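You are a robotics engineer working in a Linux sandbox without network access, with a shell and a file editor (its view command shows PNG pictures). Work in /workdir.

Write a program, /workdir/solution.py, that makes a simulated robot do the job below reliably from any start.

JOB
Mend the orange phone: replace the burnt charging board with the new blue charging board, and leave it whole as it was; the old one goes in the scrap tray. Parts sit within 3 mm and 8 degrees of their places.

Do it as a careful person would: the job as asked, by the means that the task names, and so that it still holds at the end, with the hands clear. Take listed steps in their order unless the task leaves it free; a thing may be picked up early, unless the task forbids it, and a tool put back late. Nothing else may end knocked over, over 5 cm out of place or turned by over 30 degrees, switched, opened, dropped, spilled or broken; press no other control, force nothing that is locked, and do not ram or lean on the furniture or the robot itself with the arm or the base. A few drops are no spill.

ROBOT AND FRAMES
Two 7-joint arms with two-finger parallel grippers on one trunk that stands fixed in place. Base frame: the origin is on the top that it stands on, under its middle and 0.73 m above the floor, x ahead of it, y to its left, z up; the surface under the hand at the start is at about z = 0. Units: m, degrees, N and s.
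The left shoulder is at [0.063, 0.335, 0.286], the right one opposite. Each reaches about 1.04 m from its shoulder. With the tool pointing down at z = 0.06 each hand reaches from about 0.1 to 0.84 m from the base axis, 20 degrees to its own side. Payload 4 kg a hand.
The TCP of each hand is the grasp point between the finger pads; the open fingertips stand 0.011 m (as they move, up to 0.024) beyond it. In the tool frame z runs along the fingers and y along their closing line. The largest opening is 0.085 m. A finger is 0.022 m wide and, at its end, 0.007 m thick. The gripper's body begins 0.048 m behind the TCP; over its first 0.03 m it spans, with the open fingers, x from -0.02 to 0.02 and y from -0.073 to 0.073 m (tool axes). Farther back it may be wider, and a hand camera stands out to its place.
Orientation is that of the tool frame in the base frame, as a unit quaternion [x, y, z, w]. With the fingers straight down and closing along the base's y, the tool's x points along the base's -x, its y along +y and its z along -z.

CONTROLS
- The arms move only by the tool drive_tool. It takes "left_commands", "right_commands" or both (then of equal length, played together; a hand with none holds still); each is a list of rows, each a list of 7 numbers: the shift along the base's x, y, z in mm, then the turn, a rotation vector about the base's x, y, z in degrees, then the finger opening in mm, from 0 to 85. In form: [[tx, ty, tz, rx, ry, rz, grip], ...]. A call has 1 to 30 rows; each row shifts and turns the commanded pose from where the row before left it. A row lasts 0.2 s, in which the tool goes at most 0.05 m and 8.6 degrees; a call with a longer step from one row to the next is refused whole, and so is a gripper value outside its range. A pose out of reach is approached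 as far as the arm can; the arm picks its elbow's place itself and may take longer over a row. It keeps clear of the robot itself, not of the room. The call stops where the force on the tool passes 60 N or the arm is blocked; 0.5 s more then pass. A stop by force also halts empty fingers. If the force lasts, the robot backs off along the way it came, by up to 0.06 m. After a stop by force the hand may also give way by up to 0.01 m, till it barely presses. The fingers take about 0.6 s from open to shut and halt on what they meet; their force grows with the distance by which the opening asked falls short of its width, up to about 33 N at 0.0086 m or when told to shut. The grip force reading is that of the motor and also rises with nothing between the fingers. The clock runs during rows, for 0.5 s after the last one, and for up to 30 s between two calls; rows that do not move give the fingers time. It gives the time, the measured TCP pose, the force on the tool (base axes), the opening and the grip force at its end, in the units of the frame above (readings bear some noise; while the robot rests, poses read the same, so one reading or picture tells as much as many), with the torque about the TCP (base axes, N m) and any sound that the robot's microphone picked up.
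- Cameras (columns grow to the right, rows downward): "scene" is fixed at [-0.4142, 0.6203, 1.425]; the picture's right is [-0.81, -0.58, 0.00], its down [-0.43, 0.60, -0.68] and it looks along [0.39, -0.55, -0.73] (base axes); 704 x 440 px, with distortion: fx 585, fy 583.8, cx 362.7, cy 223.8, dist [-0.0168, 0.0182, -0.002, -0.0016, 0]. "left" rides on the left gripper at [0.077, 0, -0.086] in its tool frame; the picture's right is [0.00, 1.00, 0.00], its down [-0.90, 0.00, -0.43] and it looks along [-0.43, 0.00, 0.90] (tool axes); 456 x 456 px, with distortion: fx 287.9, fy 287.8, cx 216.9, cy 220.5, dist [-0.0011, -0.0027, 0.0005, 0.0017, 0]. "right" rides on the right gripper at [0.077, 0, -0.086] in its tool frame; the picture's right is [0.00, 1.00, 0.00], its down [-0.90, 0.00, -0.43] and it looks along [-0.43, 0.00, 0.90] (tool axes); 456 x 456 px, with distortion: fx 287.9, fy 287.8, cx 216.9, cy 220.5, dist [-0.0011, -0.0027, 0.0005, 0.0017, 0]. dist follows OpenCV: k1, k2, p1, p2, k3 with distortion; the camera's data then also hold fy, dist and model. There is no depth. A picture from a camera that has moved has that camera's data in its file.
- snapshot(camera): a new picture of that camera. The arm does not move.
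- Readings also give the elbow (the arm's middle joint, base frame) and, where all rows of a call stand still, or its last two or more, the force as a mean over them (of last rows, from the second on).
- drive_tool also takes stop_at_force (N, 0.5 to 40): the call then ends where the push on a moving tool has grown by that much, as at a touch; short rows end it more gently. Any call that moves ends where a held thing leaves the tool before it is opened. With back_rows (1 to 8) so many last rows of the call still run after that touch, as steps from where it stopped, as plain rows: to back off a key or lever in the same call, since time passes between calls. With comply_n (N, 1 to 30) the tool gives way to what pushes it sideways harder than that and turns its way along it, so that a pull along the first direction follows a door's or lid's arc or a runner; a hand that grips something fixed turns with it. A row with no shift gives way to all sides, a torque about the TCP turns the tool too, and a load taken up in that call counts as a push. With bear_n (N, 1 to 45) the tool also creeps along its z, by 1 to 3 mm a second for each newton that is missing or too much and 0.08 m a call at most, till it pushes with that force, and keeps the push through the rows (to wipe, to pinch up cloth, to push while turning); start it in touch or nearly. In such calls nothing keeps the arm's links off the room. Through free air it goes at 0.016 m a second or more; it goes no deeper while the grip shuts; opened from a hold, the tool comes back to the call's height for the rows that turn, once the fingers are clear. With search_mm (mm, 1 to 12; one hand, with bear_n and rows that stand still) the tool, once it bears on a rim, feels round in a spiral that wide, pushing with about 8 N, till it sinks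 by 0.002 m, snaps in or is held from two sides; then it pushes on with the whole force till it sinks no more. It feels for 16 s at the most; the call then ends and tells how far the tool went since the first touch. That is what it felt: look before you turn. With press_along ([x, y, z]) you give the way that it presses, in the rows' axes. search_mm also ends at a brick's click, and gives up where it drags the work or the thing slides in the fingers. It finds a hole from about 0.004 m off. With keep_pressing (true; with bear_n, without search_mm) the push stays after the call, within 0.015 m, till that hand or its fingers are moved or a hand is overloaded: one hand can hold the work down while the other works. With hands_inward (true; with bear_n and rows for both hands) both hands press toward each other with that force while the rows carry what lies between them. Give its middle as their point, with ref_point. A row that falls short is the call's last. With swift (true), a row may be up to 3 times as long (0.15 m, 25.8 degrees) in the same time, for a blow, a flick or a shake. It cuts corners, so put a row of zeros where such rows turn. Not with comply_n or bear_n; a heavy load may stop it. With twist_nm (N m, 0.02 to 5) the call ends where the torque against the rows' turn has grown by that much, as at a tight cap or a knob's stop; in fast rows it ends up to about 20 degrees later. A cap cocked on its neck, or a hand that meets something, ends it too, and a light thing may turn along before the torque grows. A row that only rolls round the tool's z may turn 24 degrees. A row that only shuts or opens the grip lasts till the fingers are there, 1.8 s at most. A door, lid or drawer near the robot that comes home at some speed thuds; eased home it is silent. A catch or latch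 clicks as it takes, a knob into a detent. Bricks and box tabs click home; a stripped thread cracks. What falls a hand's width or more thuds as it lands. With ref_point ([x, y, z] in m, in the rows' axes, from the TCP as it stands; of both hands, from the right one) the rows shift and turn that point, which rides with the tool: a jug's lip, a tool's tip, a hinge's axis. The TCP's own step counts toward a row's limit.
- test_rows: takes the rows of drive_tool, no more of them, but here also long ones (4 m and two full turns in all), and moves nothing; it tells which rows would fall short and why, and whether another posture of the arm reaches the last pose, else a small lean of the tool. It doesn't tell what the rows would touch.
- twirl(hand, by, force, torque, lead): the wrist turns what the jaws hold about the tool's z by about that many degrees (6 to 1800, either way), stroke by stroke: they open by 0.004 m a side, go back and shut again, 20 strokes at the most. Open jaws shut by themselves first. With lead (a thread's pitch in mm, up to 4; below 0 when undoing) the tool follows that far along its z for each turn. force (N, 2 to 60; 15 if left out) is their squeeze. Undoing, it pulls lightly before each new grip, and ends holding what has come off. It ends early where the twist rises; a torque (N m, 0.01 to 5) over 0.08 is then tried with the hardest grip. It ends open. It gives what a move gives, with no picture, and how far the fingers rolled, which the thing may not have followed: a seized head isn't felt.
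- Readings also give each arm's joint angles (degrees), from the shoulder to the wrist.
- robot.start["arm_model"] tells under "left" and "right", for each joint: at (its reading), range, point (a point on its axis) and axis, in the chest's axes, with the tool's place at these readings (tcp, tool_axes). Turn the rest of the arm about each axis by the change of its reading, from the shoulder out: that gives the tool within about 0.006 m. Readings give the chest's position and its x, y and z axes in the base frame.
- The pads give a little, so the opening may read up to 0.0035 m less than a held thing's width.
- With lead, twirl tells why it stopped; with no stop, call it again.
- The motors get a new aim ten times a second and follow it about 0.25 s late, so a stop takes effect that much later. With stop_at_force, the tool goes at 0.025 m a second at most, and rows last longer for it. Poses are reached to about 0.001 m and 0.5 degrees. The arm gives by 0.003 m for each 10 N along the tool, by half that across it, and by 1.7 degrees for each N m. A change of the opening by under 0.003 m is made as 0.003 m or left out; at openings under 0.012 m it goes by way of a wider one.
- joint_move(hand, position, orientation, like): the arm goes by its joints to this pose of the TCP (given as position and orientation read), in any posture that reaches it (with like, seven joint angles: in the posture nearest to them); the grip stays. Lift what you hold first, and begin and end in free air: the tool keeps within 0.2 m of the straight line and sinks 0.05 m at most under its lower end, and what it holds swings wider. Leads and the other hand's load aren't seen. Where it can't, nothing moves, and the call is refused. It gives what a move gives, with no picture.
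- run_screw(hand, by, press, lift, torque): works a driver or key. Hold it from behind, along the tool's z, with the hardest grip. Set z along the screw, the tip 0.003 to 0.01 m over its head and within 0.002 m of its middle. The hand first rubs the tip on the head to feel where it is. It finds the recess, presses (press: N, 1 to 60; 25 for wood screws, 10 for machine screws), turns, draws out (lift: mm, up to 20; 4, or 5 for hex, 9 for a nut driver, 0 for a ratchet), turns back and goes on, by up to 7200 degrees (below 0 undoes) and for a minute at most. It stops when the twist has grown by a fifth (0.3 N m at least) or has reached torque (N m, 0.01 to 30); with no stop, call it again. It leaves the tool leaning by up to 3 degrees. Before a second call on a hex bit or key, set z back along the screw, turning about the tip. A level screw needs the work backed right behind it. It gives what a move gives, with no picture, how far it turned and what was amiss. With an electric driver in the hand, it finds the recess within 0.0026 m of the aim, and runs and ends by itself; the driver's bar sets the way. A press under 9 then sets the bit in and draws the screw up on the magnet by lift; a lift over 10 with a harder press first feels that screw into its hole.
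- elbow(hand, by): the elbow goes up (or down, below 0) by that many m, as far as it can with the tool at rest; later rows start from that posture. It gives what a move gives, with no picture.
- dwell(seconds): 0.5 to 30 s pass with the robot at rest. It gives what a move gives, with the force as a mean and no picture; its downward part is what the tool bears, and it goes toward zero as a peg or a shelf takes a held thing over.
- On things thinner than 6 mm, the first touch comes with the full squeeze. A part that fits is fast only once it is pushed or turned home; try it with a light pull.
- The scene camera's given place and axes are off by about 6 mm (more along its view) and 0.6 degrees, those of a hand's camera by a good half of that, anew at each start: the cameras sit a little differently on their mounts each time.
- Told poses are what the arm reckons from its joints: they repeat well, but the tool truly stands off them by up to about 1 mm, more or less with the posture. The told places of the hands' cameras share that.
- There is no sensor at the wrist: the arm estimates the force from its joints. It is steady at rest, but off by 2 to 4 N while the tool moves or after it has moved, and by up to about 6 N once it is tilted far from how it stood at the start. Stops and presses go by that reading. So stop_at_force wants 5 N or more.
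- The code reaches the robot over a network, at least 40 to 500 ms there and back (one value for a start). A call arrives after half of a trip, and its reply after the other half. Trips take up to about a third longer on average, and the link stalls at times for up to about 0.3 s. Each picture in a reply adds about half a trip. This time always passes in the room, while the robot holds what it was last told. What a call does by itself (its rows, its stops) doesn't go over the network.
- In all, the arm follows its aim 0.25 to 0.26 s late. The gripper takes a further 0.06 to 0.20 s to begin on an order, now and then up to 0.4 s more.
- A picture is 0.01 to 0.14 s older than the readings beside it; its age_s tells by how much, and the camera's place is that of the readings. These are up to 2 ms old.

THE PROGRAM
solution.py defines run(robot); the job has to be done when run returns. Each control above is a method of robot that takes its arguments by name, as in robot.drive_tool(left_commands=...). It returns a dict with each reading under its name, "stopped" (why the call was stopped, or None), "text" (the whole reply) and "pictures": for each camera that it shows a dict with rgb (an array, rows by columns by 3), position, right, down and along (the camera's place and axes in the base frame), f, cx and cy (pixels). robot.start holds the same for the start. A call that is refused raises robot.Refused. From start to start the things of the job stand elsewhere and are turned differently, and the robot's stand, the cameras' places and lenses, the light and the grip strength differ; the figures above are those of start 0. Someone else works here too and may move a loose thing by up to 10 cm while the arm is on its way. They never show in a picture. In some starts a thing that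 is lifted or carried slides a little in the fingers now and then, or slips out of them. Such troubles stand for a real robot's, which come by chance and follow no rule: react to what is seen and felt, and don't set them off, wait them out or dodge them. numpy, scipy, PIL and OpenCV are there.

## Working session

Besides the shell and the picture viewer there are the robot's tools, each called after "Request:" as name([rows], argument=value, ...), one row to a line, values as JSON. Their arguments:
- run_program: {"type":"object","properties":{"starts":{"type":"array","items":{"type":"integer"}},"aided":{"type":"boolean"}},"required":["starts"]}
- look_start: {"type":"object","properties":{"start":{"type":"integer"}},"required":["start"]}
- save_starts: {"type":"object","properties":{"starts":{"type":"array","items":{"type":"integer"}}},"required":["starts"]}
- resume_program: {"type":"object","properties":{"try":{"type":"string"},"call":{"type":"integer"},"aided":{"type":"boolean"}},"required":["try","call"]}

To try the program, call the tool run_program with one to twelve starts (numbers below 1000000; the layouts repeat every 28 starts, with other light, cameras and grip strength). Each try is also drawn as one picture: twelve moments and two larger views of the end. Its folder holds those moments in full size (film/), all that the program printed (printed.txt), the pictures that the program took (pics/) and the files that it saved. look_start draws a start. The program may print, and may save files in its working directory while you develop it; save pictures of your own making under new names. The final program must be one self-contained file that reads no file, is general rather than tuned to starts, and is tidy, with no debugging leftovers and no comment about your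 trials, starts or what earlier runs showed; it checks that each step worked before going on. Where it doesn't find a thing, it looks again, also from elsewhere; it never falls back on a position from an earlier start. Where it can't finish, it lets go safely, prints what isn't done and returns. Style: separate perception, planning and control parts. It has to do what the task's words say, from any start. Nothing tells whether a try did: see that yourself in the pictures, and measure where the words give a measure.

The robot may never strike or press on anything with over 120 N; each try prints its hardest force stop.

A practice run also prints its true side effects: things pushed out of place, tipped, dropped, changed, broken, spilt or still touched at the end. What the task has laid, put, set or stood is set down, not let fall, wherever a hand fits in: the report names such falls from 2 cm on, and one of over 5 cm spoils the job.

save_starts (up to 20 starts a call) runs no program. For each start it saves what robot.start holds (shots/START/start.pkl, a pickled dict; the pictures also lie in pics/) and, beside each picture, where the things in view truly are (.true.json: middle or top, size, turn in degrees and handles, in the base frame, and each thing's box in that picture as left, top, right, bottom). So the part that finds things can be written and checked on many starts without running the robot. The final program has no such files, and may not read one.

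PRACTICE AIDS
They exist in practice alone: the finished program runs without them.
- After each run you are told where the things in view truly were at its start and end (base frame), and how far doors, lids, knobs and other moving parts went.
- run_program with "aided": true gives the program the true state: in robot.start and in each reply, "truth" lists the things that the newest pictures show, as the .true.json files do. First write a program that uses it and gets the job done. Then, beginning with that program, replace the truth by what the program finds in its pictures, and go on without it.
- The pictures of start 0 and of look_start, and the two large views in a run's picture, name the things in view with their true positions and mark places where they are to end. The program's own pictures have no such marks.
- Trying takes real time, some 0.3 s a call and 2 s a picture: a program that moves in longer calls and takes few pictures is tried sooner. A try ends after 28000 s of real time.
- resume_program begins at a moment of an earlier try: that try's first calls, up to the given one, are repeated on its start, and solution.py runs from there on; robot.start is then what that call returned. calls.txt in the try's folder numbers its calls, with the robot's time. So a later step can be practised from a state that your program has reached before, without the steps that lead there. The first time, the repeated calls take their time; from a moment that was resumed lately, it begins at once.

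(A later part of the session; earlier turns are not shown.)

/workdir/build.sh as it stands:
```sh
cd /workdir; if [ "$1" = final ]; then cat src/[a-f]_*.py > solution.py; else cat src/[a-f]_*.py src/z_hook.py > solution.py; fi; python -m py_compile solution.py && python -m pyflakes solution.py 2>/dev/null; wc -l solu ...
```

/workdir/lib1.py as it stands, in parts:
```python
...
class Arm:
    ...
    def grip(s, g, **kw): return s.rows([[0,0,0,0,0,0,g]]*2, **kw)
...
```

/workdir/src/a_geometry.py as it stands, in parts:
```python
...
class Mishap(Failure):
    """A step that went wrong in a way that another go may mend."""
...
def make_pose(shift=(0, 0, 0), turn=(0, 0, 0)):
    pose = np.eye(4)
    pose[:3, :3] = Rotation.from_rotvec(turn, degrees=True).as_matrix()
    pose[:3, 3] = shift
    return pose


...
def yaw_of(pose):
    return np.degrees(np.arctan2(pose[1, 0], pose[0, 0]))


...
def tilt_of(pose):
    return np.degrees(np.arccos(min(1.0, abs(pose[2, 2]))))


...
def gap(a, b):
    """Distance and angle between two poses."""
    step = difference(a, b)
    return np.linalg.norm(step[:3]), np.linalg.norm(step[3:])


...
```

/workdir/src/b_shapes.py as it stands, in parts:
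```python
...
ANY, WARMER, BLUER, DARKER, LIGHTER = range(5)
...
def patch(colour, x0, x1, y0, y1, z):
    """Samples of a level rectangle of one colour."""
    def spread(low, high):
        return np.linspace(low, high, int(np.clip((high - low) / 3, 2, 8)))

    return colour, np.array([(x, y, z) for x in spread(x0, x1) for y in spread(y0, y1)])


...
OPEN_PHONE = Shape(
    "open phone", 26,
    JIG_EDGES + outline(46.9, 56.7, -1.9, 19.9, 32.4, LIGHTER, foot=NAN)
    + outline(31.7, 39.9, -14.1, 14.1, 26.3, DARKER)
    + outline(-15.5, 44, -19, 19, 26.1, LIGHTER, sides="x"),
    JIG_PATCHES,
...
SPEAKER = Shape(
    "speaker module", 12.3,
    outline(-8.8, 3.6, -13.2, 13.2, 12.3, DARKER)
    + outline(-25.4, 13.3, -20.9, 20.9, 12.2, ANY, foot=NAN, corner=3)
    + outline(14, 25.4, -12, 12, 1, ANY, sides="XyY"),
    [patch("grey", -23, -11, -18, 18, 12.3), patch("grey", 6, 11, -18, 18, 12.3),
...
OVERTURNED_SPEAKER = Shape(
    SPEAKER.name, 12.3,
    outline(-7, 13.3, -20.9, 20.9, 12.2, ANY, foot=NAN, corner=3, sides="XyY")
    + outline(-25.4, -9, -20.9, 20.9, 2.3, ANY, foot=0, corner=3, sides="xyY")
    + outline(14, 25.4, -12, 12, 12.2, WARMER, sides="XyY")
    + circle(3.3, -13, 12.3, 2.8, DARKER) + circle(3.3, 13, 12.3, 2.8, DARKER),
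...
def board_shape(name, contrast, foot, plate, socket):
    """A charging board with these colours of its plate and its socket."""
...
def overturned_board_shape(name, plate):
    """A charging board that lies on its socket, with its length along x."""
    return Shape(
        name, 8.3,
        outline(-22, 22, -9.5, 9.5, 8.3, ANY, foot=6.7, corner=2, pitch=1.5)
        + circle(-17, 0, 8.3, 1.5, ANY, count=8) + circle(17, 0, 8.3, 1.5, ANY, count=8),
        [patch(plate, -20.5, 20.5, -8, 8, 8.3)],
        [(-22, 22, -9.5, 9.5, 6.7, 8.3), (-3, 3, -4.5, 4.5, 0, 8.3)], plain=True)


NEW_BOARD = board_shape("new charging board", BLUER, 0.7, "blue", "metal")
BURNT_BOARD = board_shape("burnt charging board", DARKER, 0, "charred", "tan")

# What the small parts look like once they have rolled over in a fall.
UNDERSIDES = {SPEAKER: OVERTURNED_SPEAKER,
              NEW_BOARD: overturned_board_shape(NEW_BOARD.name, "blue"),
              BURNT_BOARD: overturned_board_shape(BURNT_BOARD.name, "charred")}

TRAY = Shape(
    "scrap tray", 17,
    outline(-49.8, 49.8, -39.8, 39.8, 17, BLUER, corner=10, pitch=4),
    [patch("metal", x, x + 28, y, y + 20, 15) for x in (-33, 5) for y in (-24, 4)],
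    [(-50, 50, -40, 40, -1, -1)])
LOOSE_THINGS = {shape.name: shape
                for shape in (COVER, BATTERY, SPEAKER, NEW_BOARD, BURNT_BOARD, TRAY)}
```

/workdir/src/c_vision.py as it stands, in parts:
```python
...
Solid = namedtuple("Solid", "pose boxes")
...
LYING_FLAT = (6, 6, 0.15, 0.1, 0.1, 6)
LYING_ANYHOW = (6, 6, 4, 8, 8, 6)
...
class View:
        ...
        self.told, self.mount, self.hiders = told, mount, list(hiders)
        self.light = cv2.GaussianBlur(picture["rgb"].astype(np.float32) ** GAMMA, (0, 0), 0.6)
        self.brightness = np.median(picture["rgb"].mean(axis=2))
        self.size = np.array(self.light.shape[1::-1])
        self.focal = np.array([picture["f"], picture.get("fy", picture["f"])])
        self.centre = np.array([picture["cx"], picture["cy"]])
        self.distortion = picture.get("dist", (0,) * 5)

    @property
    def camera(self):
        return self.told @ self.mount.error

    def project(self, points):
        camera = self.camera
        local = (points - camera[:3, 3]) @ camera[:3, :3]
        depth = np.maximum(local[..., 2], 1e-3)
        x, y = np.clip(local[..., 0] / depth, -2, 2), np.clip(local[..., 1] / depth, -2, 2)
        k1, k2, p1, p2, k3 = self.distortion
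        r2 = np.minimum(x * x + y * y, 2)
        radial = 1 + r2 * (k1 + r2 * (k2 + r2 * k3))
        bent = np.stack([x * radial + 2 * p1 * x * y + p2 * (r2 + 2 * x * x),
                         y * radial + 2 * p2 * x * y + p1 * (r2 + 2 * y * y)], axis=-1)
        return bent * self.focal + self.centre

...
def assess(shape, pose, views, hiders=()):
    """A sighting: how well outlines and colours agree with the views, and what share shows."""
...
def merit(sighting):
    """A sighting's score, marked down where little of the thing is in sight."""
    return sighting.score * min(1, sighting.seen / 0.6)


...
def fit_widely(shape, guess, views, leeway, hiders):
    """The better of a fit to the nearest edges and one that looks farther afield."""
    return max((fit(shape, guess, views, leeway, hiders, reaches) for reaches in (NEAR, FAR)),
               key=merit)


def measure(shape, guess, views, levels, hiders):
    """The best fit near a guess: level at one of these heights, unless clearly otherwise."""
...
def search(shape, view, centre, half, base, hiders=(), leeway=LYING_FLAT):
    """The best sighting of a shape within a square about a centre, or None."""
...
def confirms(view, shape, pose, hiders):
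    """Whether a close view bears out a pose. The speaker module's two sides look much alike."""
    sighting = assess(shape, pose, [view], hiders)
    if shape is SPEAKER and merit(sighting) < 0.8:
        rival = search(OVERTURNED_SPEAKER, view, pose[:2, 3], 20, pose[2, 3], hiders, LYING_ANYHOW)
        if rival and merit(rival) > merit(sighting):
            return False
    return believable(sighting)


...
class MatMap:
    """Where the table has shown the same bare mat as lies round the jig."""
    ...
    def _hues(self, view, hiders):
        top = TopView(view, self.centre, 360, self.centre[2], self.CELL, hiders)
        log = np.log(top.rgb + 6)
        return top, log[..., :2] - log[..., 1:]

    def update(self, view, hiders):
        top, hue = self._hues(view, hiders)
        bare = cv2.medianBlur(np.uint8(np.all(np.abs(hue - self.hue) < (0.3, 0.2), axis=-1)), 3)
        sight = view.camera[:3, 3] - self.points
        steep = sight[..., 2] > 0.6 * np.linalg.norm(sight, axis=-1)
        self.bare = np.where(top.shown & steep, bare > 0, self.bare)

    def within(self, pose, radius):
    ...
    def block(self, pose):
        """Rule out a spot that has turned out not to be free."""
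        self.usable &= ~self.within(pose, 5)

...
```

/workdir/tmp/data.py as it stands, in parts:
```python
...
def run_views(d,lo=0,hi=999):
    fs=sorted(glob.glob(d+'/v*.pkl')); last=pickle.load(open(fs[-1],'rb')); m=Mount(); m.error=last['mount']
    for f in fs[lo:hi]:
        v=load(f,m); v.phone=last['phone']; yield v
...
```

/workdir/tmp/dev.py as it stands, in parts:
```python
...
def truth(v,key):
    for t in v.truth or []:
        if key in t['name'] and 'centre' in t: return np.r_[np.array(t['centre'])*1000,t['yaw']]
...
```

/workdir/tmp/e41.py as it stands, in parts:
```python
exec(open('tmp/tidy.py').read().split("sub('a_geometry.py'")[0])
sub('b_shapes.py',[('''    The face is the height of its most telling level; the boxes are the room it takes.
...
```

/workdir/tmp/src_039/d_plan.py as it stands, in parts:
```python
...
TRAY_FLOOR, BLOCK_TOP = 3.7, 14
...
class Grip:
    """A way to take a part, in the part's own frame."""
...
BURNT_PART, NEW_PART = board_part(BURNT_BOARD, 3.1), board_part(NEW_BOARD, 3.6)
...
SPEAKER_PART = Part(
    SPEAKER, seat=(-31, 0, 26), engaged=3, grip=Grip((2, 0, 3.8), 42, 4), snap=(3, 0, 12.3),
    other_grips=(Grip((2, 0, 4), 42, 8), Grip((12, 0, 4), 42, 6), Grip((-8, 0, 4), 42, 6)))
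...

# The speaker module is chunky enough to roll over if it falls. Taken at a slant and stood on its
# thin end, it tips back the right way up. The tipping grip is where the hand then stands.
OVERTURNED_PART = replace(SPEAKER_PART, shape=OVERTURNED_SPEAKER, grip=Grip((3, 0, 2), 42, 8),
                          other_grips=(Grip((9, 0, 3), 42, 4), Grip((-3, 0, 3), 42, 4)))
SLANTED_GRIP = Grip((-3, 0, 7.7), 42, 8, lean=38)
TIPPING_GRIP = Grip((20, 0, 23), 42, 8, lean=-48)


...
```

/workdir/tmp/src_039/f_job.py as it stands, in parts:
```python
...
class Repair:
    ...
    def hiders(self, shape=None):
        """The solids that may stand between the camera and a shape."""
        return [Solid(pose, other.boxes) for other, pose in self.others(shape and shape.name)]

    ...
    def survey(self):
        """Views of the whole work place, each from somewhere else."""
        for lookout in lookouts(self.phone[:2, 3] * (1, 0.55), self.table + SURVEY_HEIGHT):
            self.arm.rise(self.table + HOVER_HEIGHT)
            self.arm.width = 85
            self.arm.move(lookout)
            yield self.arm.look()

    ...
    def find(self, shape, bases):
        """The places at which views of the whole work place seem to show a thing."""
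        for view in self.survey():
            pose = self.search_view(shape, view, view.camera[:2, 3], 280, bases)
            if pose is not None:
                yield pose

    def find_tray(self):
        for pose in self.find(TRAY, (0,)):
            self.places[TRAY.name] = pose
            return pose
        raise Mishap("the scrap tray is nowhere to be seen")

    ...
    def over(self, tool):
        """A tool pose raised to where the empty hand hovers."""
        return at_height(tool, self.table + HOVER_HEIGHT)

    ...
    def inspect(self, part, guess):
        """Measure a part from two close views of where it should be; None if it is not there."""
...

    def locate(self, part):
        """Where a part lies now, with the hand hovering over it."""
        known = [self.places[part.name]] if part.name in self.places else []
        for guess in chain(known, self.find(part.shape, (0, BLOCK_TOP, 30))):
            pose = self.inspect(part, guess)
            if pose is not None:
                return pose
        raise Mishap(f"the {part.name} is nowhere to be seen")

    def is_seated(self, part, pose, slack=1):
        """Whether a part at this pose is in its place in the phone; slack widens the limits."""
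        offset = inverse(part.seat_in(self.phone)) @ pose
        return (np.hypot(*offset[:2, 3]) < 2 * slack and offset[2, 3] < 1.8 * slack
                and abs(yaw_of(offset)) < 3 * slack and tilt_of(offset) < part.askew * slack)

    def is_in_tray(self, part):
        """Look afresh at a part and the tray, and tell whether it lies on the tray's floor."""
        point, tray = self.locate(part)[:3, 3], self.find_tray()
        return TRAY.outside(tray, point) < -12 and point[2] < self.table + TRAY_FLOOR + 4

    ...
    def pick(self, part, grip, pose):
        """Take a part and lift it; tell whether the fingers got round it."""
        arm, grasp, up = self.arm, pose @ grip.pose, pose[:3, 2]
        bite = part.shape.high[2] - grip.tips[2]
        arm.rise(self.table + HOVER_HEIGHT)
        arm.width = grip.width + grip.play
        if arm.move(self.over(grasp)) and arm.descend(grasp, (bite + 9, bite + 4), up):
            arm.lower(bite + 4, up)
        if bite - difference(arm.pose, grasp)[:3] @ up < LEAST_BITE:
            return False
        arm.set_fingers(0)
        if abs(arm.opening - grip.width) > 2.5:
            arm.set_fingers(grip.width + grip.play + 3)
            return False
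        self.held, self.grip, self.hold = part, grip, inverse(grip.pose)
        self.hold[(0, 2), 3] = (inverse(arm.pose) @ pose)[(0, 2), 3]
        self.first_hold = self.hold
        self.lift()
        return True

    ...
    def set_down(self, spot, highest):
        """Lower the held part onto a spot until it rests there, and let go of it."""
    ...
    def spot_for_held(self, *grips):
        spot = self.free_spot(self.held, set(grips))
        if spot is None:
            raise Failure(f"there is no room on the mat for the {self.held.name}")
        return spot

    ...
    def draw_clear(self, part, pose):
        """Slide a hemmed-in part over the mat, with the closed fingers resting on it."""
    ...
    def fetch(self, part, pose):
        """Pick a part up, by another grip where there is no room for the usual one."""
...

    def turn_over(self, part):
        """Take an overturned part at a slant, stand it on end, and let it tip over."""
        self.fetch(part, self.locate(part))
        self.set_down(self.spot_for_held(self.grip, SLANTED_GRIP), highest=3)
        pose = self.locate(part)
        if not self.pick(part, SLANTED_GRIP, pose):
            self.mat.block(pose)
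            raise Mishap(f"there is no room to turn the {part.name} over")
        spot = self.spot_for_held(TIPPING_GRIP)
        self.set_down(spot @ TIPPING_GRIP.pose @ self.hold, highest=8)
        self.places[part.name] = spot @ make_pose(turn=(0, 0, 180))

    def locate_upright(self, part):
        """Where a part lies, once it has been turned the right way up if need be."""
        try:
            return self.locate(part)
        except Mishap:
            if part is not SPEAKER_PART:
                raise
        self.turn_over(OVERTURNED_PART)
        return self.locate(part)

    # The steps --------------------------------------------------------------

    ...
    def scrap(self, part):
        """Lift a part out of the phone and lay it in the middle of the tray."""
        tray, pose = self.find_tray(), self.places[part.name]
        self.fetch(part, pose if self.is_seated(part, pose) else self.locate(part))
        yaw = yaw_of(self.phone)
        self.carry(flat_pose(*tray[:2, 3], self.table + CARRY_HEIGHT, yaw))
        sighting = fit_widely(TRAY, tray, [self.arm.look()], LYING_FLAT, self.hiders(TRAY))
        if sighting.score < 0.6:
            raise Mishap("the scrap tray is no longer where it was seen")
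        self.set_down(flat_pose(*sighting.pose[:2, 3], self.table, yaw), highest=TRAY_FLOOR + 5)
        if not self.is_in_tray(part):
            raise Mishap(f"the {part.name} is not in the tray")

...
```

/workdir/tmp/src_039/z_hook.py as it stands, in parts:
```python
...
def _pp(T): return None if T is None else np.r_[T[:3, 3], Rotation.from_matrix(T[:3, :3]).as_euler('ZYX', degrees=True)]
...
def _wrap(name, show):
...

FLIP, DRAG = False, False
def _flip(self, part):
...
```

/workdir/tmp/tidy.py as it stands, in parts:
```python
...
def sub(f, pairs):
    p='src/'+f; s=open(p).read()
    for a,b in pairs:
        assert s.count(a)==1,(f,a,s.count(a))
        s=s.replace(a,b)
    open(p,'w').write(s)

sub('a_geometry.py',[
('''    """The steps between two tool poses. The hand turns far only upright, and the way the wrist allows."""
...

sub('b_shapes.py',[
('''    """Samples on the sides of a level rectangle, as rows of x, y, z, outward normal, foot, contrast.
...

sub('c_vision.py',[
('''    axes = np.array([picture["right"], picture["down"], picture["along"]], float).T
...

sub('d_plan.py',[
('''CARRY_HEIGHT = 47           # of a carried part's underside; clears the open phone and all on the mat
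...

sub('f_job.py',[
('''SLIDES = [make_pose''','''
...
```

```bash
cd /workdir && kill -- -$(cat /tmp/bash_jobs.1000/944d9e1993dc/pid); cat > tmp/e42.py <<'EOF'
exec(open('tmp/tidy.py').read().split("sub('a_geometry.py'")[0])
sub('b_shapes.py',[('''[patch(plate, -20.5, 20.5, -8, 8, 8.3)]''','''[patch(plate, -20, 20, -7, 7, 8.3)]'''),
('''BURNT_BOARD = board_shape("burnt charging board", DARKER,''','''BURNT_BOARD = board_shape("burnt charging board", ANY,'''),
('''# What the small parts look like once they have rolled over in a fall.
UNDERSIDES = {SPEAKER: OVERTURNED_SPEAKER,
              NEW_BOARD: overturned_board_shape(NEW_BOARD.name, "blue"),
              BURNT_BOARD: overturned_board_shape(BURNT_BOARD.name, "charred")}
''','''# The small parts may roll over if they fall.
OTHER_SIDE = {SPEAKER: OVERTURNED_SPEAKER,
              NEW_BOARD: overturned_board_shape(NEW_BOARD.name, "blue"),
              BURNT_BOARD: overturned_board_shape(BURNT_BOARD.name, "charred")}
OTHER_SIDE.update({under: upper for upper, under in OTHER_SIDE.items()})
''')])
sub('c_vision.py',[('''    """Whether a close view bears out a pose. The speaker module's two sides look much alike."""
    sighting = assess(shape, pose, [view], hiders)
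    if shape is SPEAKER and merit(sighting) < 0.8:
        rival = search(OVERTURNED_SPEAKER, view, pose[:2, 3], 20, pose[2, 3], hiders, LYING_ANYHOW)
''','''    """Whether a close view bears out a pose. A part's two sides may look much alike."""
    sighting, other = assess(shape, pose, [view], hiders), OTHER_SIDE.get(shape)
    if other and merit(sighting) < 0.8:
        base = pose[2, 3] + shape.face - other.face
        rival = search(other, view, pose[:2, 3], 20, base, hiders, LYING_ANYHOW)
'''),
('''    def update(self, view, hiders):
        top, hue = self._hues(view, hiders)
        bare = cv2.medianBlur(np.uint8(np.all(np.abs(hue - self.hue) < (0.3, 0.2), axis=-1)), 3)
        sight = view.camera[:3, 3] - self.points
        steep = sight[..., 2] > 0.6 * np.linalg.norm(sight, axis=-1)
        self.bare = np.where(top.shown & steep, bare > 0, self.bare)
''','''    def _bare_in(self, view, hiders):
        """The map as a view would leave it."""
        top, hue = self._hues(view, hiders)
        bare = cv2.medianBlur(np.uint8(np.all(np.abs(hue - self.hue) < (0.3, 0.2), axis=-1)), 3)
        sight = view.camera[:3, 3] - self.points
        steep = sight[..., 2] > 0.6 * np.linalg.norm(sight, axis=-1)
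        return np.where(top.shown & steep, bare > 0, self.bare)

    def update(self, view, hiders):
        self.bare = self._bare_in(view, hiders)

    def stray(self, view, hiders):
        """Where a view shows something unknown on what was bare mat, or None."""
        covered = cv2.GaussianBlur(np.float32(self.bare & ~self._bare_in(view, hiders)), (0, 0), 2)
        point = self.points.reshape(-1, 3)[covered.argmax()]
        return make_pose(point) if covered.max() > 0.5 else None
''')])
sub('d_plan.py',[('''    @property
    def leeway(self):
''','''    @property
    def lowest(self):
        """The height of the fingertips' lower corners."""
        return self.tips[2] - 11 * abs(np.sin(np.radians(self.lean)))

    @property
    def leeway(self):
'''),
('''# The speaker module is chunky enough to roll over if it falls. Taken at a slant and stood on its
# thin end, it tips back the right way up. The tipping grip is where the hand then stands.
OVERTURNED_PART = replace(SPEAKER_PART, shape=OVERTURNED_SPEAKER, grip=Grip((3, 0, 2), 42, 8),
                          other_grips=(Grip((9, 0, 3), 42, 4), Grip((-3, 0, 3), 42, 4)))
SLANTED_GRIP = Grip((-3, 0, 7.7), 42, 8, lean=38)
TIPPING_GRIP = Grip((20, 0, 23), 42, 8, lean=-48)
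''','''# The parts that may roll over in a fall, as they then lie.
UNDERSIDE_GRIPS = (Grip((0, 0, 2), 19, 6), Grip((0, 0, 2), 44, 6, heading=90),
                   Grip((18, 0, 2), 19, 4), Grip((-18, 0, 2), 19, 4))
OVERTURNED = {
    part: replace(part, shape=OTHER_SIDE[part.shape], grip=grips[0], other_grips=grips[1:])
    for part, grips in (
        (BURNT_PART, UNDERSIDE_GRIPS), (NEW_PART, UNDERSIDE_GRIPS),
        (SPEAKER_PART, (Grip((3, 0, 2), 42, 8), Grip((9, 0, 3), 42, 4), Grip((-3, 0, 3), 42, 4))))}

# Taken at a slant and stood on end, such a part tips back the right way up.
# The first grip takes it; the second is where the hand then stands.
TURNING_GRIPS = {
    NEW_PART: (Grip((0, 0, 7.7), 19, 8, lean=38), Grip((18, 0, 23), 19, 8, lean=-66)),
    SPEAKER_PART: (Grip((-3, 0, 7.7), 42, 8, lean=38), Grip((20, 0, 23), 42, 8, lean=-48))}
''')])
sub('f_job.py',[('''    def locate(self, part):
        """Where a part lies now, with the hand hovering over it."""
        known = [self.places[part.name]] if part.name in self.places else []
        for guess in chain(known, self.find(part.shape, (0, BLOCK_TOP, 30))):
            pose = self.inspect(part, guess)
            if pose is not None:
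                return pose
        raise Mishap(f"the {part.name} is nowhere to be seen")
''','''    def recognise(self, *forms):
        """In which of these forms a part lies now, and where, with the hand hovering over it."""
        name = forms[0].name
        known = [(form, self.places[name]) for form in forms if name in self.places]
        found = ((form, pose) for form in forms if not form.shape.plain
                 for pose in self.find(form.shape, (0, BLOCK_TOP, 30)))
        for form, guess in chain(known, found):
            pose = self.inspect(form, guess)
            if pose is not None:
                return form, pose
        raise Mishap(f"the {name} is nowhere to be seen")

    def locate(self, part):
        return self.recognise(part)[1]

    def track_down(self, part):
        """The form and pose of a part that may have fallen, whichever way up it lies."""
        try:
            return self.recognise(*filter(None, (part, OVERTURNED.get(part))))
        except Mishap:
            self.follow_stray(part)
            raise

    def follow_stray(self, part):
        """Take what is new on the mat for a lost part; if it was looked at in vain, lay it flat."""
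        for view in self.survey():
            spot = self.mat.stray(view, self.hiders(part.shape))
            if spot is not None:
                before, self.places[part.name] = self.places.get(part.name), spot
                if before is not None and gap(before, spot)[0] < 20:
                    self.draw_clear(part, spot)
                return
'''),
('''        point, tray = self.locate(part)[:3, 3], self.find_tray()
''','''        point, tray = self.track_down(part)[1][:3, 3], self.find_tray()
'''),
('''        bite = part.shape.high[2] - grip.tips[2]
''','''        bite = part.shape.high[2] - grip.lowest
'''),
('''    def turn_over(self, part):
        """Take an overturned part at a slant, stand it on end, and let it tip over."""
        self.fetch(part, self.locate(part))
        self.set_down(self.spot_for_held(self.grip, SLANTED_GRIP), highest=3)
        pose = self.locate(part)
        if not self.pick(part, SLANTED_GRIP, pose):
            self.mat.block(pose)
            raise Mishap(f"there is no room to turn the {part.name} over")
        spot = self.spot_for_held(TIPPING_GRIP)
        self.set_down(spot @ TIPPING_GRIP.pose @ self.hold, highest=8)
''','''    def turn_over(self, part, pose, slanted, tipping):
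        """Take an overturned part at a slant, stand it on end, and let it tip over."""
        self.fetch(part, pose)
        self.set_down(self.spot_for_held(self.grip, slanted), highest=3)
        pose = self.locate(part)
        if not self.pick(part, slanted, pose):
            self.mat.block(pose)
            raise Mishap(f"there is no room to turn the {part.name} over")
        spot = self.spot_for_held(tipping)
        self.set_down(spot @ tipping.pose @ self.hold, highest=8)
'''),
('''        try:
            return self.locate(part)
        except Mishap:
            if part is not SPEAKER_PART:
                raise
        self.turn_over(OVERTURNED_PART)
        return self.locate(part)
''','''        form, pose = self.track_down(part)
        if form is part:
            return pose
        self.turn_over(form, pose, *TURNING_GRIPS[part])
        return self.locate(part)
'''),
('''        tray, pose = self.find_tray(), self.places[part.name]
        self.fetch(part, pose if self.is_seated(part, pose) else self.locate(part))
        yaw = yaw_of(self.phone)
''','''        tray, form, pose = self.find_tray(), part, self.places[part.name]
        if not self.is_seated(part, pose):
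            form, pose = self.track_down(part)
        self.fetch(form, pose)
        yaw = yaw_of(self.phone) + part.grip.heading - self.grip.heading
''')])
EOF
python tmp/e42.py; sh build.sh final; awk 'length>100' solution.py; cat > tmp/t42.py <<'EOF'
exec(open('tmp/data.py').read())
# stray detection on the dropped-board runs, and on normal runs (should be none)
for d in sorted(glob.glob(sys.argv[1])):
    mat=None; out=[]
    for v in run_views(d,5,34):
        tag=v.d['tag']
        def H(skip): 
            pl=dict(v.d['places'])
            return [Solid(v.d['phone'],OPEN_PHONE.boxes)]+[Solid(P,LOOSE_THINGS[n].boxes) for n,P in pl.items() if n!=skip]
        if 'find_room' in tag:
            mat=mat or MatMap(v,v.d['phone']); mat.update(v,H(None))
        elif 'survey' in tag and mat:
            cov=cv2.GaussianBlur(np.float32(mat.bare&~mat._bare_in(v,H(BURNT_BOARD.name))),(0,0),2); p=mat.points.reshape(-1,3)[cov.argmax()]; c=truth(v,'burnt')
            out.append(f"{v.name[-6:-4]}:{cov.max():.2f}"+(f"/e{np.linalg.norm(p[:2]-c[:2]):.0f}" if c is not None else ''))
    print(d[-3:],*out)
EOF
OMP_NUM_THREADS=1 timeout 500 python tmp/t42.py 'runs/038_*'; OMP_NUM_THREADS=1 timeout 200 python tmp/t42.py 'runs/037_*'
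```

```text
1566 solution.py
124 25:0.10/e152 26:0.20/e302 27:0.67/e2 29:0.62/e2 30:0.79/e2 31:0.57/e2 32:0.69/e3 33:0.61/e1
125 25:0.20/e144 26:0.21/e397 27:0.74/e11 29:0.74/e11 30:0.72/e9 31:0.72/e14 32:0.71/e11 33:0.73/e11
126 25:0.20/e295 26:0.20/e162 28:0.20/e186 29:0.23/e125 30:0.26/e177 31:0.26/e197 32:0.19/e159 34:0.20/e162
127 25:0.20/e392 26:0.85/e7 28:0.86/e7 30:0.64/e7 31:0.89/e11 32:0.88/e11 34:0.87/e7
128 25:0.24/e410 26:0.19/e162 32:0.20/e89
129 25:0.20/e223 26:0.20/e223 27:0.93/e4 29:0.93/e4 31:0.90/e7 32:0.91/e7 33:0.92/e7
130 25:0.16/e200 26:0.91/e3 28:0.91/e3 29:0.88/e2 30:0.93/e3 31:0.90/e1 32:0.91/e3 34:0.91/e3
131 25:0.20/e319 26:0.27/e339 27:0.20/e201 29:0.29/e106 30:0.28/e106 31:0.23/e51 32:0.20/e76 33:0.20/e144
112 25:0.11 29:0.20
113 25:0.20 29:0.20
114 25:0.20 29:0.19
115 25:0.19 29:0.19
116 25:0.16 29:0.20
117 25:0.20 29:0.07
118 25:0.17 29:0.20
119 25:0.26 29:0.17
120 25:0.20 29:0.20
121 25:0.13 29:0.13
122 25:0.18 29:0.20
123 25:0.20 29:0.12
```

```bash
cd /workdir && sed -i 's/covered.max() > 0.5 else/covered.max() > 0.45 else/' src/c_vision.py && cat > tmp/t43.py <<'EOF'
exec(open('tmp/data.py').read())
OLD=board_shape("b",DARKER,0,"charred","tan")
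for d in sorted(glob.glob('runs/037_*')):
    out=[]; vs=list(run_views(d,20,80))
    for a,b,c in zip(vs,vs[1:],vs[2:]+vs[-1:]):
        if 'inspect' in a.d['tag'] and 'inspect' in b.d['tag'] and 'inspect' not in c.d['tag'] and 'is_in_tray' in a.d['tag']:
            P=c.d['places'][BURNT_BOARD.name]; H=[Solid(a.phone,OPEN_PHONE.boxes)]; lv=a.phone[2,3]+np.array((0,3.7,14,26))
            r=[merit(assess(s,measure(s,P,[a,b],lv,H).pose,[b],H)) for s in (OLD,BURNT_BOARD)]
            u=search(OTHER_SIDE[BURNT_BOARD],b,P[:2,3],20,P[2,3]-6.7,H,LYING_ANYHOW)
            out.append(f"burnt {r[0]:.2f}>{r[1]:.2f} u{merit(u) if u else 0:.2f}")
    for b in vs:
        if 'inspect' in b.d['tag'] and b.d['step']==('put_in',NEW_BOARD.name):
            P=b.d['places'][NEW_BOARD.name]; H=[Solid(b.phone,OPEN_PHONE.boxes)]
            u=search(OTHER_SIDE[NEW_BOARD],b,P[:2,3],20,P[2,3]-6.7,H,LYING_ANYHOW)
            out.append(f"n{merit(fit_widely(NEW_BOARD,P,[b],LYING_FLAT,H)):.2f}/u{merit(u) if u else 0:.2f}")
    print(d[-3:],*out[:7],flush=True)
v=next(run_views('runs/038_start129',26,27))
for s in (BURNT_BOARD,NEW_BOARD,SPEAKER,TRAY):
    t=time.time(); search(s,v,v.camera[:2,3],280,0,(),LYING_ANYHOW); print(s.name,round(time.time()-t,1))
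EOF
timeout 550 python tmp/t43.py
```

```text
112 burnt 0.99>0.99 u0.34 burnt 0.97>0.97 u0.17 n0.88/u0.17 n0.76/u0.14 n0.95/u0.08 n0.92/u0.20
113 burnt 0.93>0.93 u0.26 burnt 0.94>0.94 u0.33 n0.90/u0.17 n0.90/u0.05 n0.94/u0.08 n0.90/u0.30
114 burnt 0.98>0.98 u0.17 burnt 0.96>0.96 u0.15 n0.93/u0.13 n0.92/u0.09 n0.94/u0.08 n0.92/u0.11
115 burnt 0.98>0.98 u0.22 burnt 0.97>0.97 u0.31 n0.96/u0.14 n0.90/u0.11 n0.95/u0.09 n0.94/u0.21
116 burnt 0.98>0.98 u0.20 burnt 0.96>0.96 u0.15 n0.88/u0.08 n0.86/u0.12 n0.93/u0.07 n0.92/u0.12
117 burnt 0.95>0.95 u0.20 burnt 0.97>0.97 u0.17 n0.92/u0.14 n0.90/u0.08 n0.94/u0.08 n0.91/u0.20
118 burnt 0.98>0.98 u0.24 burnt 0.98>0.98 u0.27 n0.97/u0.06 n0.97/u0.06 n0.93/u0.09 n0.90/u0.24
119 burnt 0.99>0.99 u0.18 burnt 0.95>0.95 u0.19 n0.91/u0.18 n0.94/u0.34 n0.93/u0.06 n0.92/u0.30
120 burnt 0.95>0.95 u0.11 burnt 0.96>0.96 u0.17 n0.86/u0.14 n0.85/u0.09 n0.01/u0.04 n0.02/u0.13 n0.98/u0.11
121 burnt 0.97>0.97 u0.15 burnt 0.98>0.98 u0.13 n0.83/u0.12 n0.65/u0.13 n0.93/u0.10 n0.93/u0.23
122 burnt 0.96>0.96 u0.19 burnt 0.98>0.98 u0.20 n0.92/u0.09 n0.93/u0.23 n0.93/u0.08 n0.93/u0.08
123 burnt 0.96>0.96 u0.15 burnt 0.98>0.98 u0.18 n0.93/u0.09 n0.89/u0.09 n0.94/u0.09 n0.92/u0.09
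burnt charging board 8.0
new charging board 1.8
speaker module 5.5
scrap tray 2.3
```

```bash
cd /workdir && python - <<'EOF'
s=open('src/z_hook.py').read()
s=s[:s.index("FLIP, DRAG")]
s+='''_wrap("follow_stray", lambda s, a, o: ("## STRAY", a[0].name, _pp(s.places.get(a[0].name))))
_wrap("turn_over", lambda s, a, o: ("## TURNED", a[0].name))
def _tr(s, a, o):
    return ("## FOUND" if o[0] is not a[0] or tilt_of(o[1]) > 6 else "found", o[0].name, "upright" if o[0] is a[0] else "OVERTURNED", _pp(o[1]).round(0))
_wrap("track_down", _tr)
'''
open('src/z_hook.py','w').write(s)
EOF
sh build.sh
```

```text
1657 solution.py
```

Request:
run_program(starts=[124,125,126,127,129,130], aided=true)

```text
start 124: the program ran to its end; ended at 631 s after 313 calls; force stops 0; side effects: none; picture: runs/040_start124/film.png
truly, at the start (base frame, m): new blue charging board middle [0.207, -0.168, 0.018], turned -109.0 degrees; orange back cover middle [0.195, -0.275, 0.034], turned -90.0 degrees; scrap top [0.32, -0.196, 0.004], turned -63.0 degrees; leaflet middle [0.538, -0.155, 0.133], turned -89.0 degrees; green round cell middle [0.242, -0.496, 0.037], turned -90.0 degrees; green round cell middle [0.242, -0.54, 0.037], turned -90.0 degrees; green round cell middle [0.242, -0.584, 0.037], turned -90.0 degrees; green round cell middle [0.198, -0.496, 0.037], turned -90.0 degrees; leaflet middle [0.464, -0.73, 0.133], turned -90.0 degrees; green round cell middle [0.198, -0.54, 0.037], turned -90.0 degrees; wooden cell block middle [0.22, -0.54, 0.008], turned -90.0 degrees; brass nozzle middle [0.42, 0.13, 0.019], turned -90.0 degrees; scrap tray middle [0.32, -0.196, 0.009], turned -63.0 degrees; knurled ring nut middle [0.33, 0.145, 0.014],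 turned -90.0 degrees; perforated heat guard middle [0.42, 0.215, 0.016], turned -90.0 degrees; steel barrel middle [0.24, 0.085, 0.037], turned -90.0 degrees
truly, at the end (base frame, m): orange back cover middle [0.195, -0.275, 0.034], turned -90.0 degrees; burnt charging board middle [0.318, -0.198, 0.008], turned -91.0 degrees; scrap top [0.32, -0.196, 0.004], turned -63.0 degrees; white rest block middle [0.207, -0.168, 0.007], turned -109.0 degrees; scrap tray middle [0.32, -0.196, 0.009], turned -63.0 degrees; steel barrel middle [0.24, 0.085, 0.037], turned -90.0 degrees; green round cell middle [0.242, -0.584, 0.037], turned -90.0 degrees; green round cell middle [0.242, -0.54, 0.037], turned -90.0 degrees; green round cell middle [0.198, -0.584, 0.037], turned -90.0 degrees; leaflet middle [0.538, -0.155, 0.133], turned -89.0 degrees; green round cell middle [0.198, -0.54, 0.037], turned -90.0 degrees; green round cell middle [0.242, -0.496, 0.037], turned -90.0 degrees; mica sleeve middle [0.24, 0.155, 0.025], turned -90.0 degrees; leaflet middle [0.464, -0.73, 0.133], turned -90.0 degrees; green round cell middle [0.198, -0.496, 0.037], turned -90.0 degrees; wooden cell block middle [0.22, -0.54, 0.008], turned -90.0 degrees
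Trying again: the burnt charging board slipped out of the fingers.
Trying again: the burnt charging board slipped out of the fingers.
Trying again: the new charging board slipped out of the fingers.
Trying again: the new charging board slipped out of the fingers.
The phone is mended.

start 125: the program ran to its end; ended at 1935 s after 312 calls; force stops 0; side effects: none; picture: runs/040_start125/film.png
truly, at the start (base frame, m): new blue charging board middle [0.202, -0.174, 0.018], turned -91.0 degrees; orange back cover middle [0.195, -0.275, 0.034], turned -90.0 degrees; scrap top [0.265, -0.065, 0.004], turned -90.0 degrees; leaflet middle [0.488, -0.14, 0.133], turned -74.0 degrees; leaflet middle [0.464, -0.73, 0.133], turned -90.0 degrees; brass nozzle middle [0.42, 0.13, 0.019], turned -90.0 degrees; green round cell middle [0.242, -0.54, 0.037], turned -90.0 degrees; green round cell middle [0.242, -0.496, 0.037], turned -90.0 degrees; green round cell middle [0.242, -0.584, 0.037], turned -90.0 degrees; perforated heat guard middle [0.42, 0.215, 0.016], turned -90.0 degrees; knurled ring nut middle [0.33, 0.145, 0.014], turned -90.0 degrees; wooden cell block middle [0.22, -0.54, 0.008], turned -90.0 degrees; leaflet middle [0.584, 0.34, 0.133], turned -90.0 degrees; scrap tray middle [0.265, -0.065, 0.009], turned -90.0 degrees; orange insulating ring middle [0.33, 0.225, 0.004], turned -90.0 degrees
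truly, at the end (base frame, m): new blue charging board middle [0.169, -0.184, 0.007], turned 89.0 degrees; thick battery pack middle [0.266, -0.179, 0.005], turned -90.0 degrees; speaker module middle [0.132, -0.184, 0.006], turned -1.0 degrees; orange back cover middle [0.186, -0.036, 0.008], turned -79.0 degrees; burnt charging board middle [0.171, -0.172, 0.008], turned -98.0 degrees; scrap top [0.292, -0.066, 0.004], turned -97.0 degrees; steel barrel middle [0.24, 0.085, 0.037], turned -90.0 degrees; white rest block middle [0.179, -0.13, 0.007], turned -98.0 degrees; scrap tray middle [0.292, -0.066, 0.009], turned -97.0 degrees; mica sleeve middle [0.24, 0.155, 0.025], turned -90.0 degrees; knurled ring nut middle [0.33, 0.145, 0.014], turned -90.0 degrees; ceramic heating core middle [0.24, 0.225, 0.032], turned -90.0 degrees; brass nozzle middle [0.42, 0.13, 0.019], turned -90.0 degrees; leaflet middle [0.488, -0.14, 0.133], turned -74.0 degrees; orange insulating ring middle [0.33, 0.225, 0.004], turned -90.0 degrees; green round cell middle [0.242, -0.584, 0.037], turned -90.0 degrees
Trying again: the burnt charging board slipped out of the fingers.
Trying again: the burnt charging board slipped out of the fingers.
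Trying again: the burnt charging board is nowhere to be seen.
Trying again: the burnt charging board is nowhere to be seen.
Trying again: the burnt charging board is nowhere to be seen.
Trying again: the burnt charging board is nowhere to be seen.
Trying again: the burnt charging board is nowhere to be seen.
Trying again: the burnt charging board is nowhere to be seen.
Trying again: the burnt charging board is nowhere to be seen.
Trying again: the burnt charging board is nowhere to be seen.
Trying again: the burnt charging board is nowhere to be seen.
Stopped: the burnt charging board is nowhere to be seen. Not done: put the burnt charging board in the tray; put in the new charging board; put in the speaker module; put in the battery; put in the back cover; check the tray.

start 126: the program ran to its end; ended at 1857 s after 405 calls; force stops 0; side effects: none; picture: runs/040_start126/film.png
truly, at the start (base frame, m): new blue charging board middle [0.279, -0.171, 0.018], turned -103.0 degrees; orange back cover middle [0.195, -0.275, 0.034], turned -90.0 degrees; scrap top [0.265, -0.065, 0.004], turned -90.0 degrees; leaflet middle [0.475, -0.164, 0.133], turned -86.0 degrees; scrap tray middle [0.265, -0.065, 0.009], turned -90.0 degrees; steel barrel middle [0.24, 0.085, 0.037], turned -90.0 degrees; green round cell middle [0.242, -0.496, 0.037], turned -90.0 degrees; brass nozzle middle [0.42, 0.13, 0.019], turned -90.0 degrees; green round cell middle [0.242, -0.54, 0.037], turned -90.0 degrees; knurled ring nut middle [0.33, 0.145, 0.014], turned -90.0 degrees; green round cell middle [0.242, -0.584, 0.037], turned -90.0 degrees; white rest block middle [0.279, -0.171, 0.007], turned -103.0 degrees; green round cell middle [0.198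, -0.496, 0.037], turned -90.0 degrees; green round cell middle [0.198, -0.54, 0.037], turned -90.0 degrees; green round cell middle [0.198, -0.584, 0.037], turned -90.0 degrees; mica sleeve middle [0.24, 0.155, 0.025], turned -90.0 degrees
truly, at the end (base frame, m): new blue charging board middle [0.279, -0.171, 0.018], turned -103.0 degrees; thick battery pack middle [0.179, -0.178, 0.005], turned -90.0 degrees; speaker module middle [0.105, -0.178, 0.006], turned -90.0 degrees; orange back cover middle [0.14, -0.084, 0.008], turned -90.0 degrees; burnt charging board middle [0.158, -0.263, 0.036], turned -85.0 degrees; scrap top [0.265, -0.065, 0.004], turned -90.0 degrees; white rest block middle [0.279, -0.171, 0.007], turned -103.0 degrees; scrap tray middle [0.265, -0.065, 0.009], turned -90.0 degrees; steel barrel middle [0.24, 0.085, 0.037], turned -90.0 degrees; green round cell middle [0.242, -0.584, 0.037], turned -90.0 degrees; green round cell middle [0.242, -0.54, 0.037], turned -90.0 degrees; green round cell middle [0.198, -0.584, 0.037], turned -90.0 degrees; leaflet middle [0.475, -0.164, 0.133], turned -86.0 degrees; green round cell middle [0.198, -0.54, 0.037], turned -90.0 degrees; green round cell middle [0.242, -0.496, 0.037], turned -90.0 degrees; leaflet middle [0.464, -0.73, 0.133], turned -90.0 degrees
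Trying again: the fingers missed the burnt charging board.
Trying again: the burnt charging board slipped out of the fingers.
Trying again: the burnt charging board is nowhere to be seen.
Trying again: the burnt charging board slipped out of the fingers.
Trying again: the burnt charging board is nowhere to be seen.
Trying again: the burnt charging board is nowhere to be seen.
Trying again: the burnt charging board is nowhere to be seen.
Trying again: the burnt charging board is nowhere to be seen.
Trying again: the burnt charging board is nowhere to be seen.
Trying again: the burnt charging board is nowhere to be seen.
Trying again: the burnt charging board is nowhere to be seen.
Stopped: the burnt charging board is nowhere to be seen. Not done: put the burnt charging board in the tray; put in the new charging board; put in the speaker module; put in the battery; put in the back cover; check the tray.

start 127: the program ran to its end; ended at 1902 s after 676 calls; force stops 0; side effects: ph scrap was pushed out of place; picture: runs/040_start127/film.png
truly, at the start (base frame, m): new blue charging board middle [0.242, -0.174, 0.018], turned -95.0 degrees; orange back cover middle [0.195, -0.275, 0.034], turned -90.0 degrees; scrap top [0.113, -0.168, 0.004], turned 4.0 degrees; leaflet middle [0.428, -0.127, 0.133], turned -84.0 degrees; leaflet middle [0.464, -0.73, 0.133], turned -90.0 degrees; green round cell middle [0.242, -0.54, 0.037], turned -90.0 degrees; green round cell middle [0.242, -0.496, 0.037], turned -90.0 degrees; green round cell middle [0.198, -0.496, 0.037], turned -90.0 degrees; wooden cell block middle [0.22, -0.54, 0.008], turned -90.0 degrees; steel barrel middle [0.24, 0.085, 0.037], turned -90.0 degrees; white rest block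 middle [0.242, -0.174, 0.007], turned -95.0 degrees; brass nozzle middle [0.42, 0.13, 0.019], turned -90.0 degrees; knurled ring nut middle [0.33, 0.145, 0.014], turned -90.0 degrees; mica sleeve middle [0.24, 0.155, 0.025], turned -90.0 degrees; scrap tray middle [0.113, -0.168, 0.009], turned 4.0 degrees; perforated heat guard middle [0.42, 0.215, 0.016], turned -90.0 degrees
truly, at the end (base frame, m): new blue charging board middle [0.3, -0.175, 0.015], turned -90.0 degrees; thick battery pack middle [0.122, -0.078, 0.005], turned -45.0 degrees; speaker module middle [0.323, -0.184, 0.022], turned -90.0 degrees; orange back cover middle [0.235, -0.089, 0.008], turned -90.0 degrees; burnt charging board middle [0.281, -0.205, 0.008], turned -90.0 degrees; scrap top [0.244, -0.19, 0.004], turned 0.0 degrees; scrap tray middle [0.244, -0.19, 0.009], turned 0.0 degrees; white rest block middle [0.314, -0.175, 0.007], turned -90.0 degrees; leaflet middle [0.428, -0.127, 0.133], turned -84.0 degrees; steel barrel middle [0.24, 0.085, 0.037], turned -90.0 degrees; green round cell middle [0.242, -0.584, 0.037], turned -90.0 degrees; green round cell middle [0.242, -0.54, 0.037], turned -90.0 degrees; green round cell middle [0.198, -0.584, 0.037], turned -90.0 degrees; green round cell middle [0.198, -0.54, 0.037], turned -90.0 degrees; green round cell middle [0.242, -0.496, 0.037], turned -90.0 degrees; leaflet middle [0.464, -0.73, 0.133], turned -90.0 degrees
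Trying again: the burnt charging board slipped out of the fingers.
Trying again: the burnt charging board slipped out of the fingers.
Trying again: the fingers cannot get round the burnt charging board.
Trying again: the fingers cannot get round the burnt charging board.
Trying again: the fingers cannot get round the burnt charging board.
Trying again: the fingers cannot get round the burnt charging board.
Trying again: the scrap tray is nowhere to be seen.
Trying again: the scrap tray is nowhere to be seen.
Trying again: the scrap tray is nowhere to be seen.
Trying again: the fingers cannot get round the burnt charging board.
Trying again: the scrap tray is nowhere to be seen.
Stopped: the scrap tray is nowhere to be seen. Not done: put the burnt charging board in the tray; put in the new charging board; put in the speaker module; put in the battery; put in the back cover; check the tray.

start 129: the program ran to its end; ended at 567 s after 312 calls; force stops 0; side effects: none; picture: runs/040_start129/film.png
truly, at the start (base frame, m): new blue charging board middle [0.194, -0.165, 0.018], turned -83.0 degrees; orange back cover middle [0.195, -0.275, 0.034], turned -90.0 degrees; scrap top [0.265, -0.065, 0.004], turned -90.0 degrees; leaflet middle [0.464, -0.73, 0.133], turned -90.0 degrees; leaflet middle [0.492, -0.179, 0.133], turned -89.0 degrees; steel barrel middle [0.24, 0.085, 0.037], turned -90.0 degrees; brass nozzle middle [0.42, 0.13, 0.019], turned -90.0 degrees; scrap tray middle [0.265, -0.065, 0.009], turned -90.0 degrees; knurled ring nut middle [0.33, 0.145, 0.014], turned -90.0 degrees; green round cell middle [0.242, -0.584, 0.037], turned -90.0 degrees; green round cell middle [0.242, -0.54, 0.037], turned -90.0 degrees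; green round cell middle [0.242, -0.496, 0.037], turned -90.0 degrees; mica sleeve middle [0.24, 0.155, 0.025], turned -90.0 degrees; green round cell middle [0.198, -0.584, 0.037], turned -90.0 degrees; green round cell middle [0.198, -0.54, 0.037], turned -90.0 degrees; perforated heat guard middle [0.42, 0.215, 0.016], turned -90.0 degrees
truly, at the end (base frame, m): orange back cover middle [0.195, -0.275, 0.034], turned -90.0 degrees; burnt charging board middle [0.266, -0.066, 0.008], turned -90.0 degrees; scrap top [0.265, -0.065, 0.004], turned -90.0 degrees; white rest block middle [0.194, -0.165, 0.007], turned -82.0 degrees; scrap tray middle [0.265, -0.065, 0.009], turned -90.0 degrees; steel barrel middle [0.24, 0.085, 0.037], turned -90.0 degrees; leaflet middle [0.492, -0.179, 0.133], turned -89.0 degrees; green round cell middle [0.242, -0.584, 0.037], turned -90.0 degrees; green round cell middle [0.242, -0.54, 0.037], turned -90.0 degrees; green round cell middle [0.198, -0.584, 0.037], turned -90.0 degrees; green round cell middle [0.198, -0.54, 0.037], turned -90.0 degrees; green round cell middle [0.242, -0.496, 0.037], turned -90.0 degrees; leaflet middle [0.464, -0.73, 0.133], turned -90.0 degrees; green round cell middle [0.198, -0.496, 0.037], turned -90.0 degrees; wooden cell block middle [0.22, -0.54, 0.008], turned -90.0 degrees; knurled ring nut middle [0.33, 0.145, 0.014], turned -90.0 degrees
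Trying again: the battery slipped out of the fingers.
Trying again: the burnt charging board slipped out of the fingers.
Trying again: the burnt charging board slipped out of the fingers.
The phone is mended.

start 130: the program ran to its end; ended at 2008 s after 319 calls; force stops 0; side effects: none; picture: runs/040_start130/film.png
truly, at the start (base frame, m): new blue charging board middle [0.242, -0.17, 0.018], turned -102.0 degrees; orange back cover middle [0.195, -0.275, 0.034], turned -90.0 degrees; scrap top [0.265, -0.065, 0.004], turned -90.0 degrees; leaflet middle [0.536, -0.155, 0.133], turned -96.0 degrees; green round cell middle [0.242, -0.496, 0.037], turned -90.0 degrees; scrap tray middle [0.265, -0.065, 0.009], turned -90.0 degrees; green round cell middle [0.242, -0.54, 0.037], turned -90.0 degrees; green round cell middle [0.242, -0.584, 0.037], turned -90.0 degrees; steel barrel middle [0.24, 0.085, 0.037], turned -90.0 degrees; green round cell middle [0.198, -0.496, 0.037], turned -90.0 degrees; leaflet middle [0.464, -0.73, 0.133], turned -90.0 degrees; white rest block middle [0.242, -0.17, 0.007], turned -102.0 degrees; brass nozzle middle [0.42, 0.13, 0.019], turned -90.0 degrees; wooden cell block middle [0.22, -0.54, 0.008], turned -90.0 degrees; knurled ring nut middle [0.33, 0.145, 0.014], turned -90.0 degrees; mica sleeve middle [0.24, 0.155, 0.025], turned -90.0 degrees
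truly, at the end (base frame, m): new blue charging board middle [0.244, -0.17, 0.018], turned -101.0 degrees; thick battery pack middle [0.311, -0.188, 0.005], turned -90.0 degrees; speaker module middle [0.191, -0.058, 0.006], turned -94.0 degrees; orange back cover middle [0.154, -0.104, 0.008], turned -94.0 degrees; burnt charging board middle [0.22, -0.155, 0.006], turned -108.0 degrees; scrap top [0.265, -0.065, 0.004], turned -90.0 degrees; white rest block middle [0.242, -0.17, 0.007], turned -102.0 degrees; scrap tray middle [0.265, -0.065, 0.009], turned -90.0 degrees; steel barrel middle [0.24, 0.085, 0.037], turned -90.0 degrees; mica sleeve middle [0.24, 0.155, 0.025], turned -90.0 degrees; knurled ring nut middle [0.33, 0.145, 0.014], turned -90.0 degrees; green round cell middle [0.242, -0.584, 0.037], turned -90.0 degrees; green round cell middle [0.242, -0.54, 0.037], turned -90.0 degrees; green round cell middle [0.198, -0.584, 0.037], turned -90.0 degrees; green round cell middle [0.198, -0.54, 0.037], turned -90.0 degrees; green round cell middle [0.242, -0.496, 0.037], turned -90.0 degrees
Trying again: the burnt charging board slipped out of the fingers.
Trying again: the burnt charging board slipped out of the fingers.
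Trying again: the burnt charging board is nowhere to be seen.
Trying again: the burnt charging board is nowhere to be seen.
Trying again: the burnt charging board is nowhere to be seen.
Trying again: the burnt charging board is nowhere to be seen.
Trying again: the burnt charging board is nowhere to be seen.
Trying again: the burnt charging board is nowhere to be seen.
Trying again: the burnt charging board is nowhere to be seen.
Trying again: the burnt charging board is nowhere to be seen.
Trying again: the burnt charging board is nowhere to be seen.
Stopped: the burnt charging board is nowhere to be seen. Not done: put the burnt charging board in the tray; put in the new charging board; put in the speaker module; put in the battery; put in the back cover; check the tray.
```

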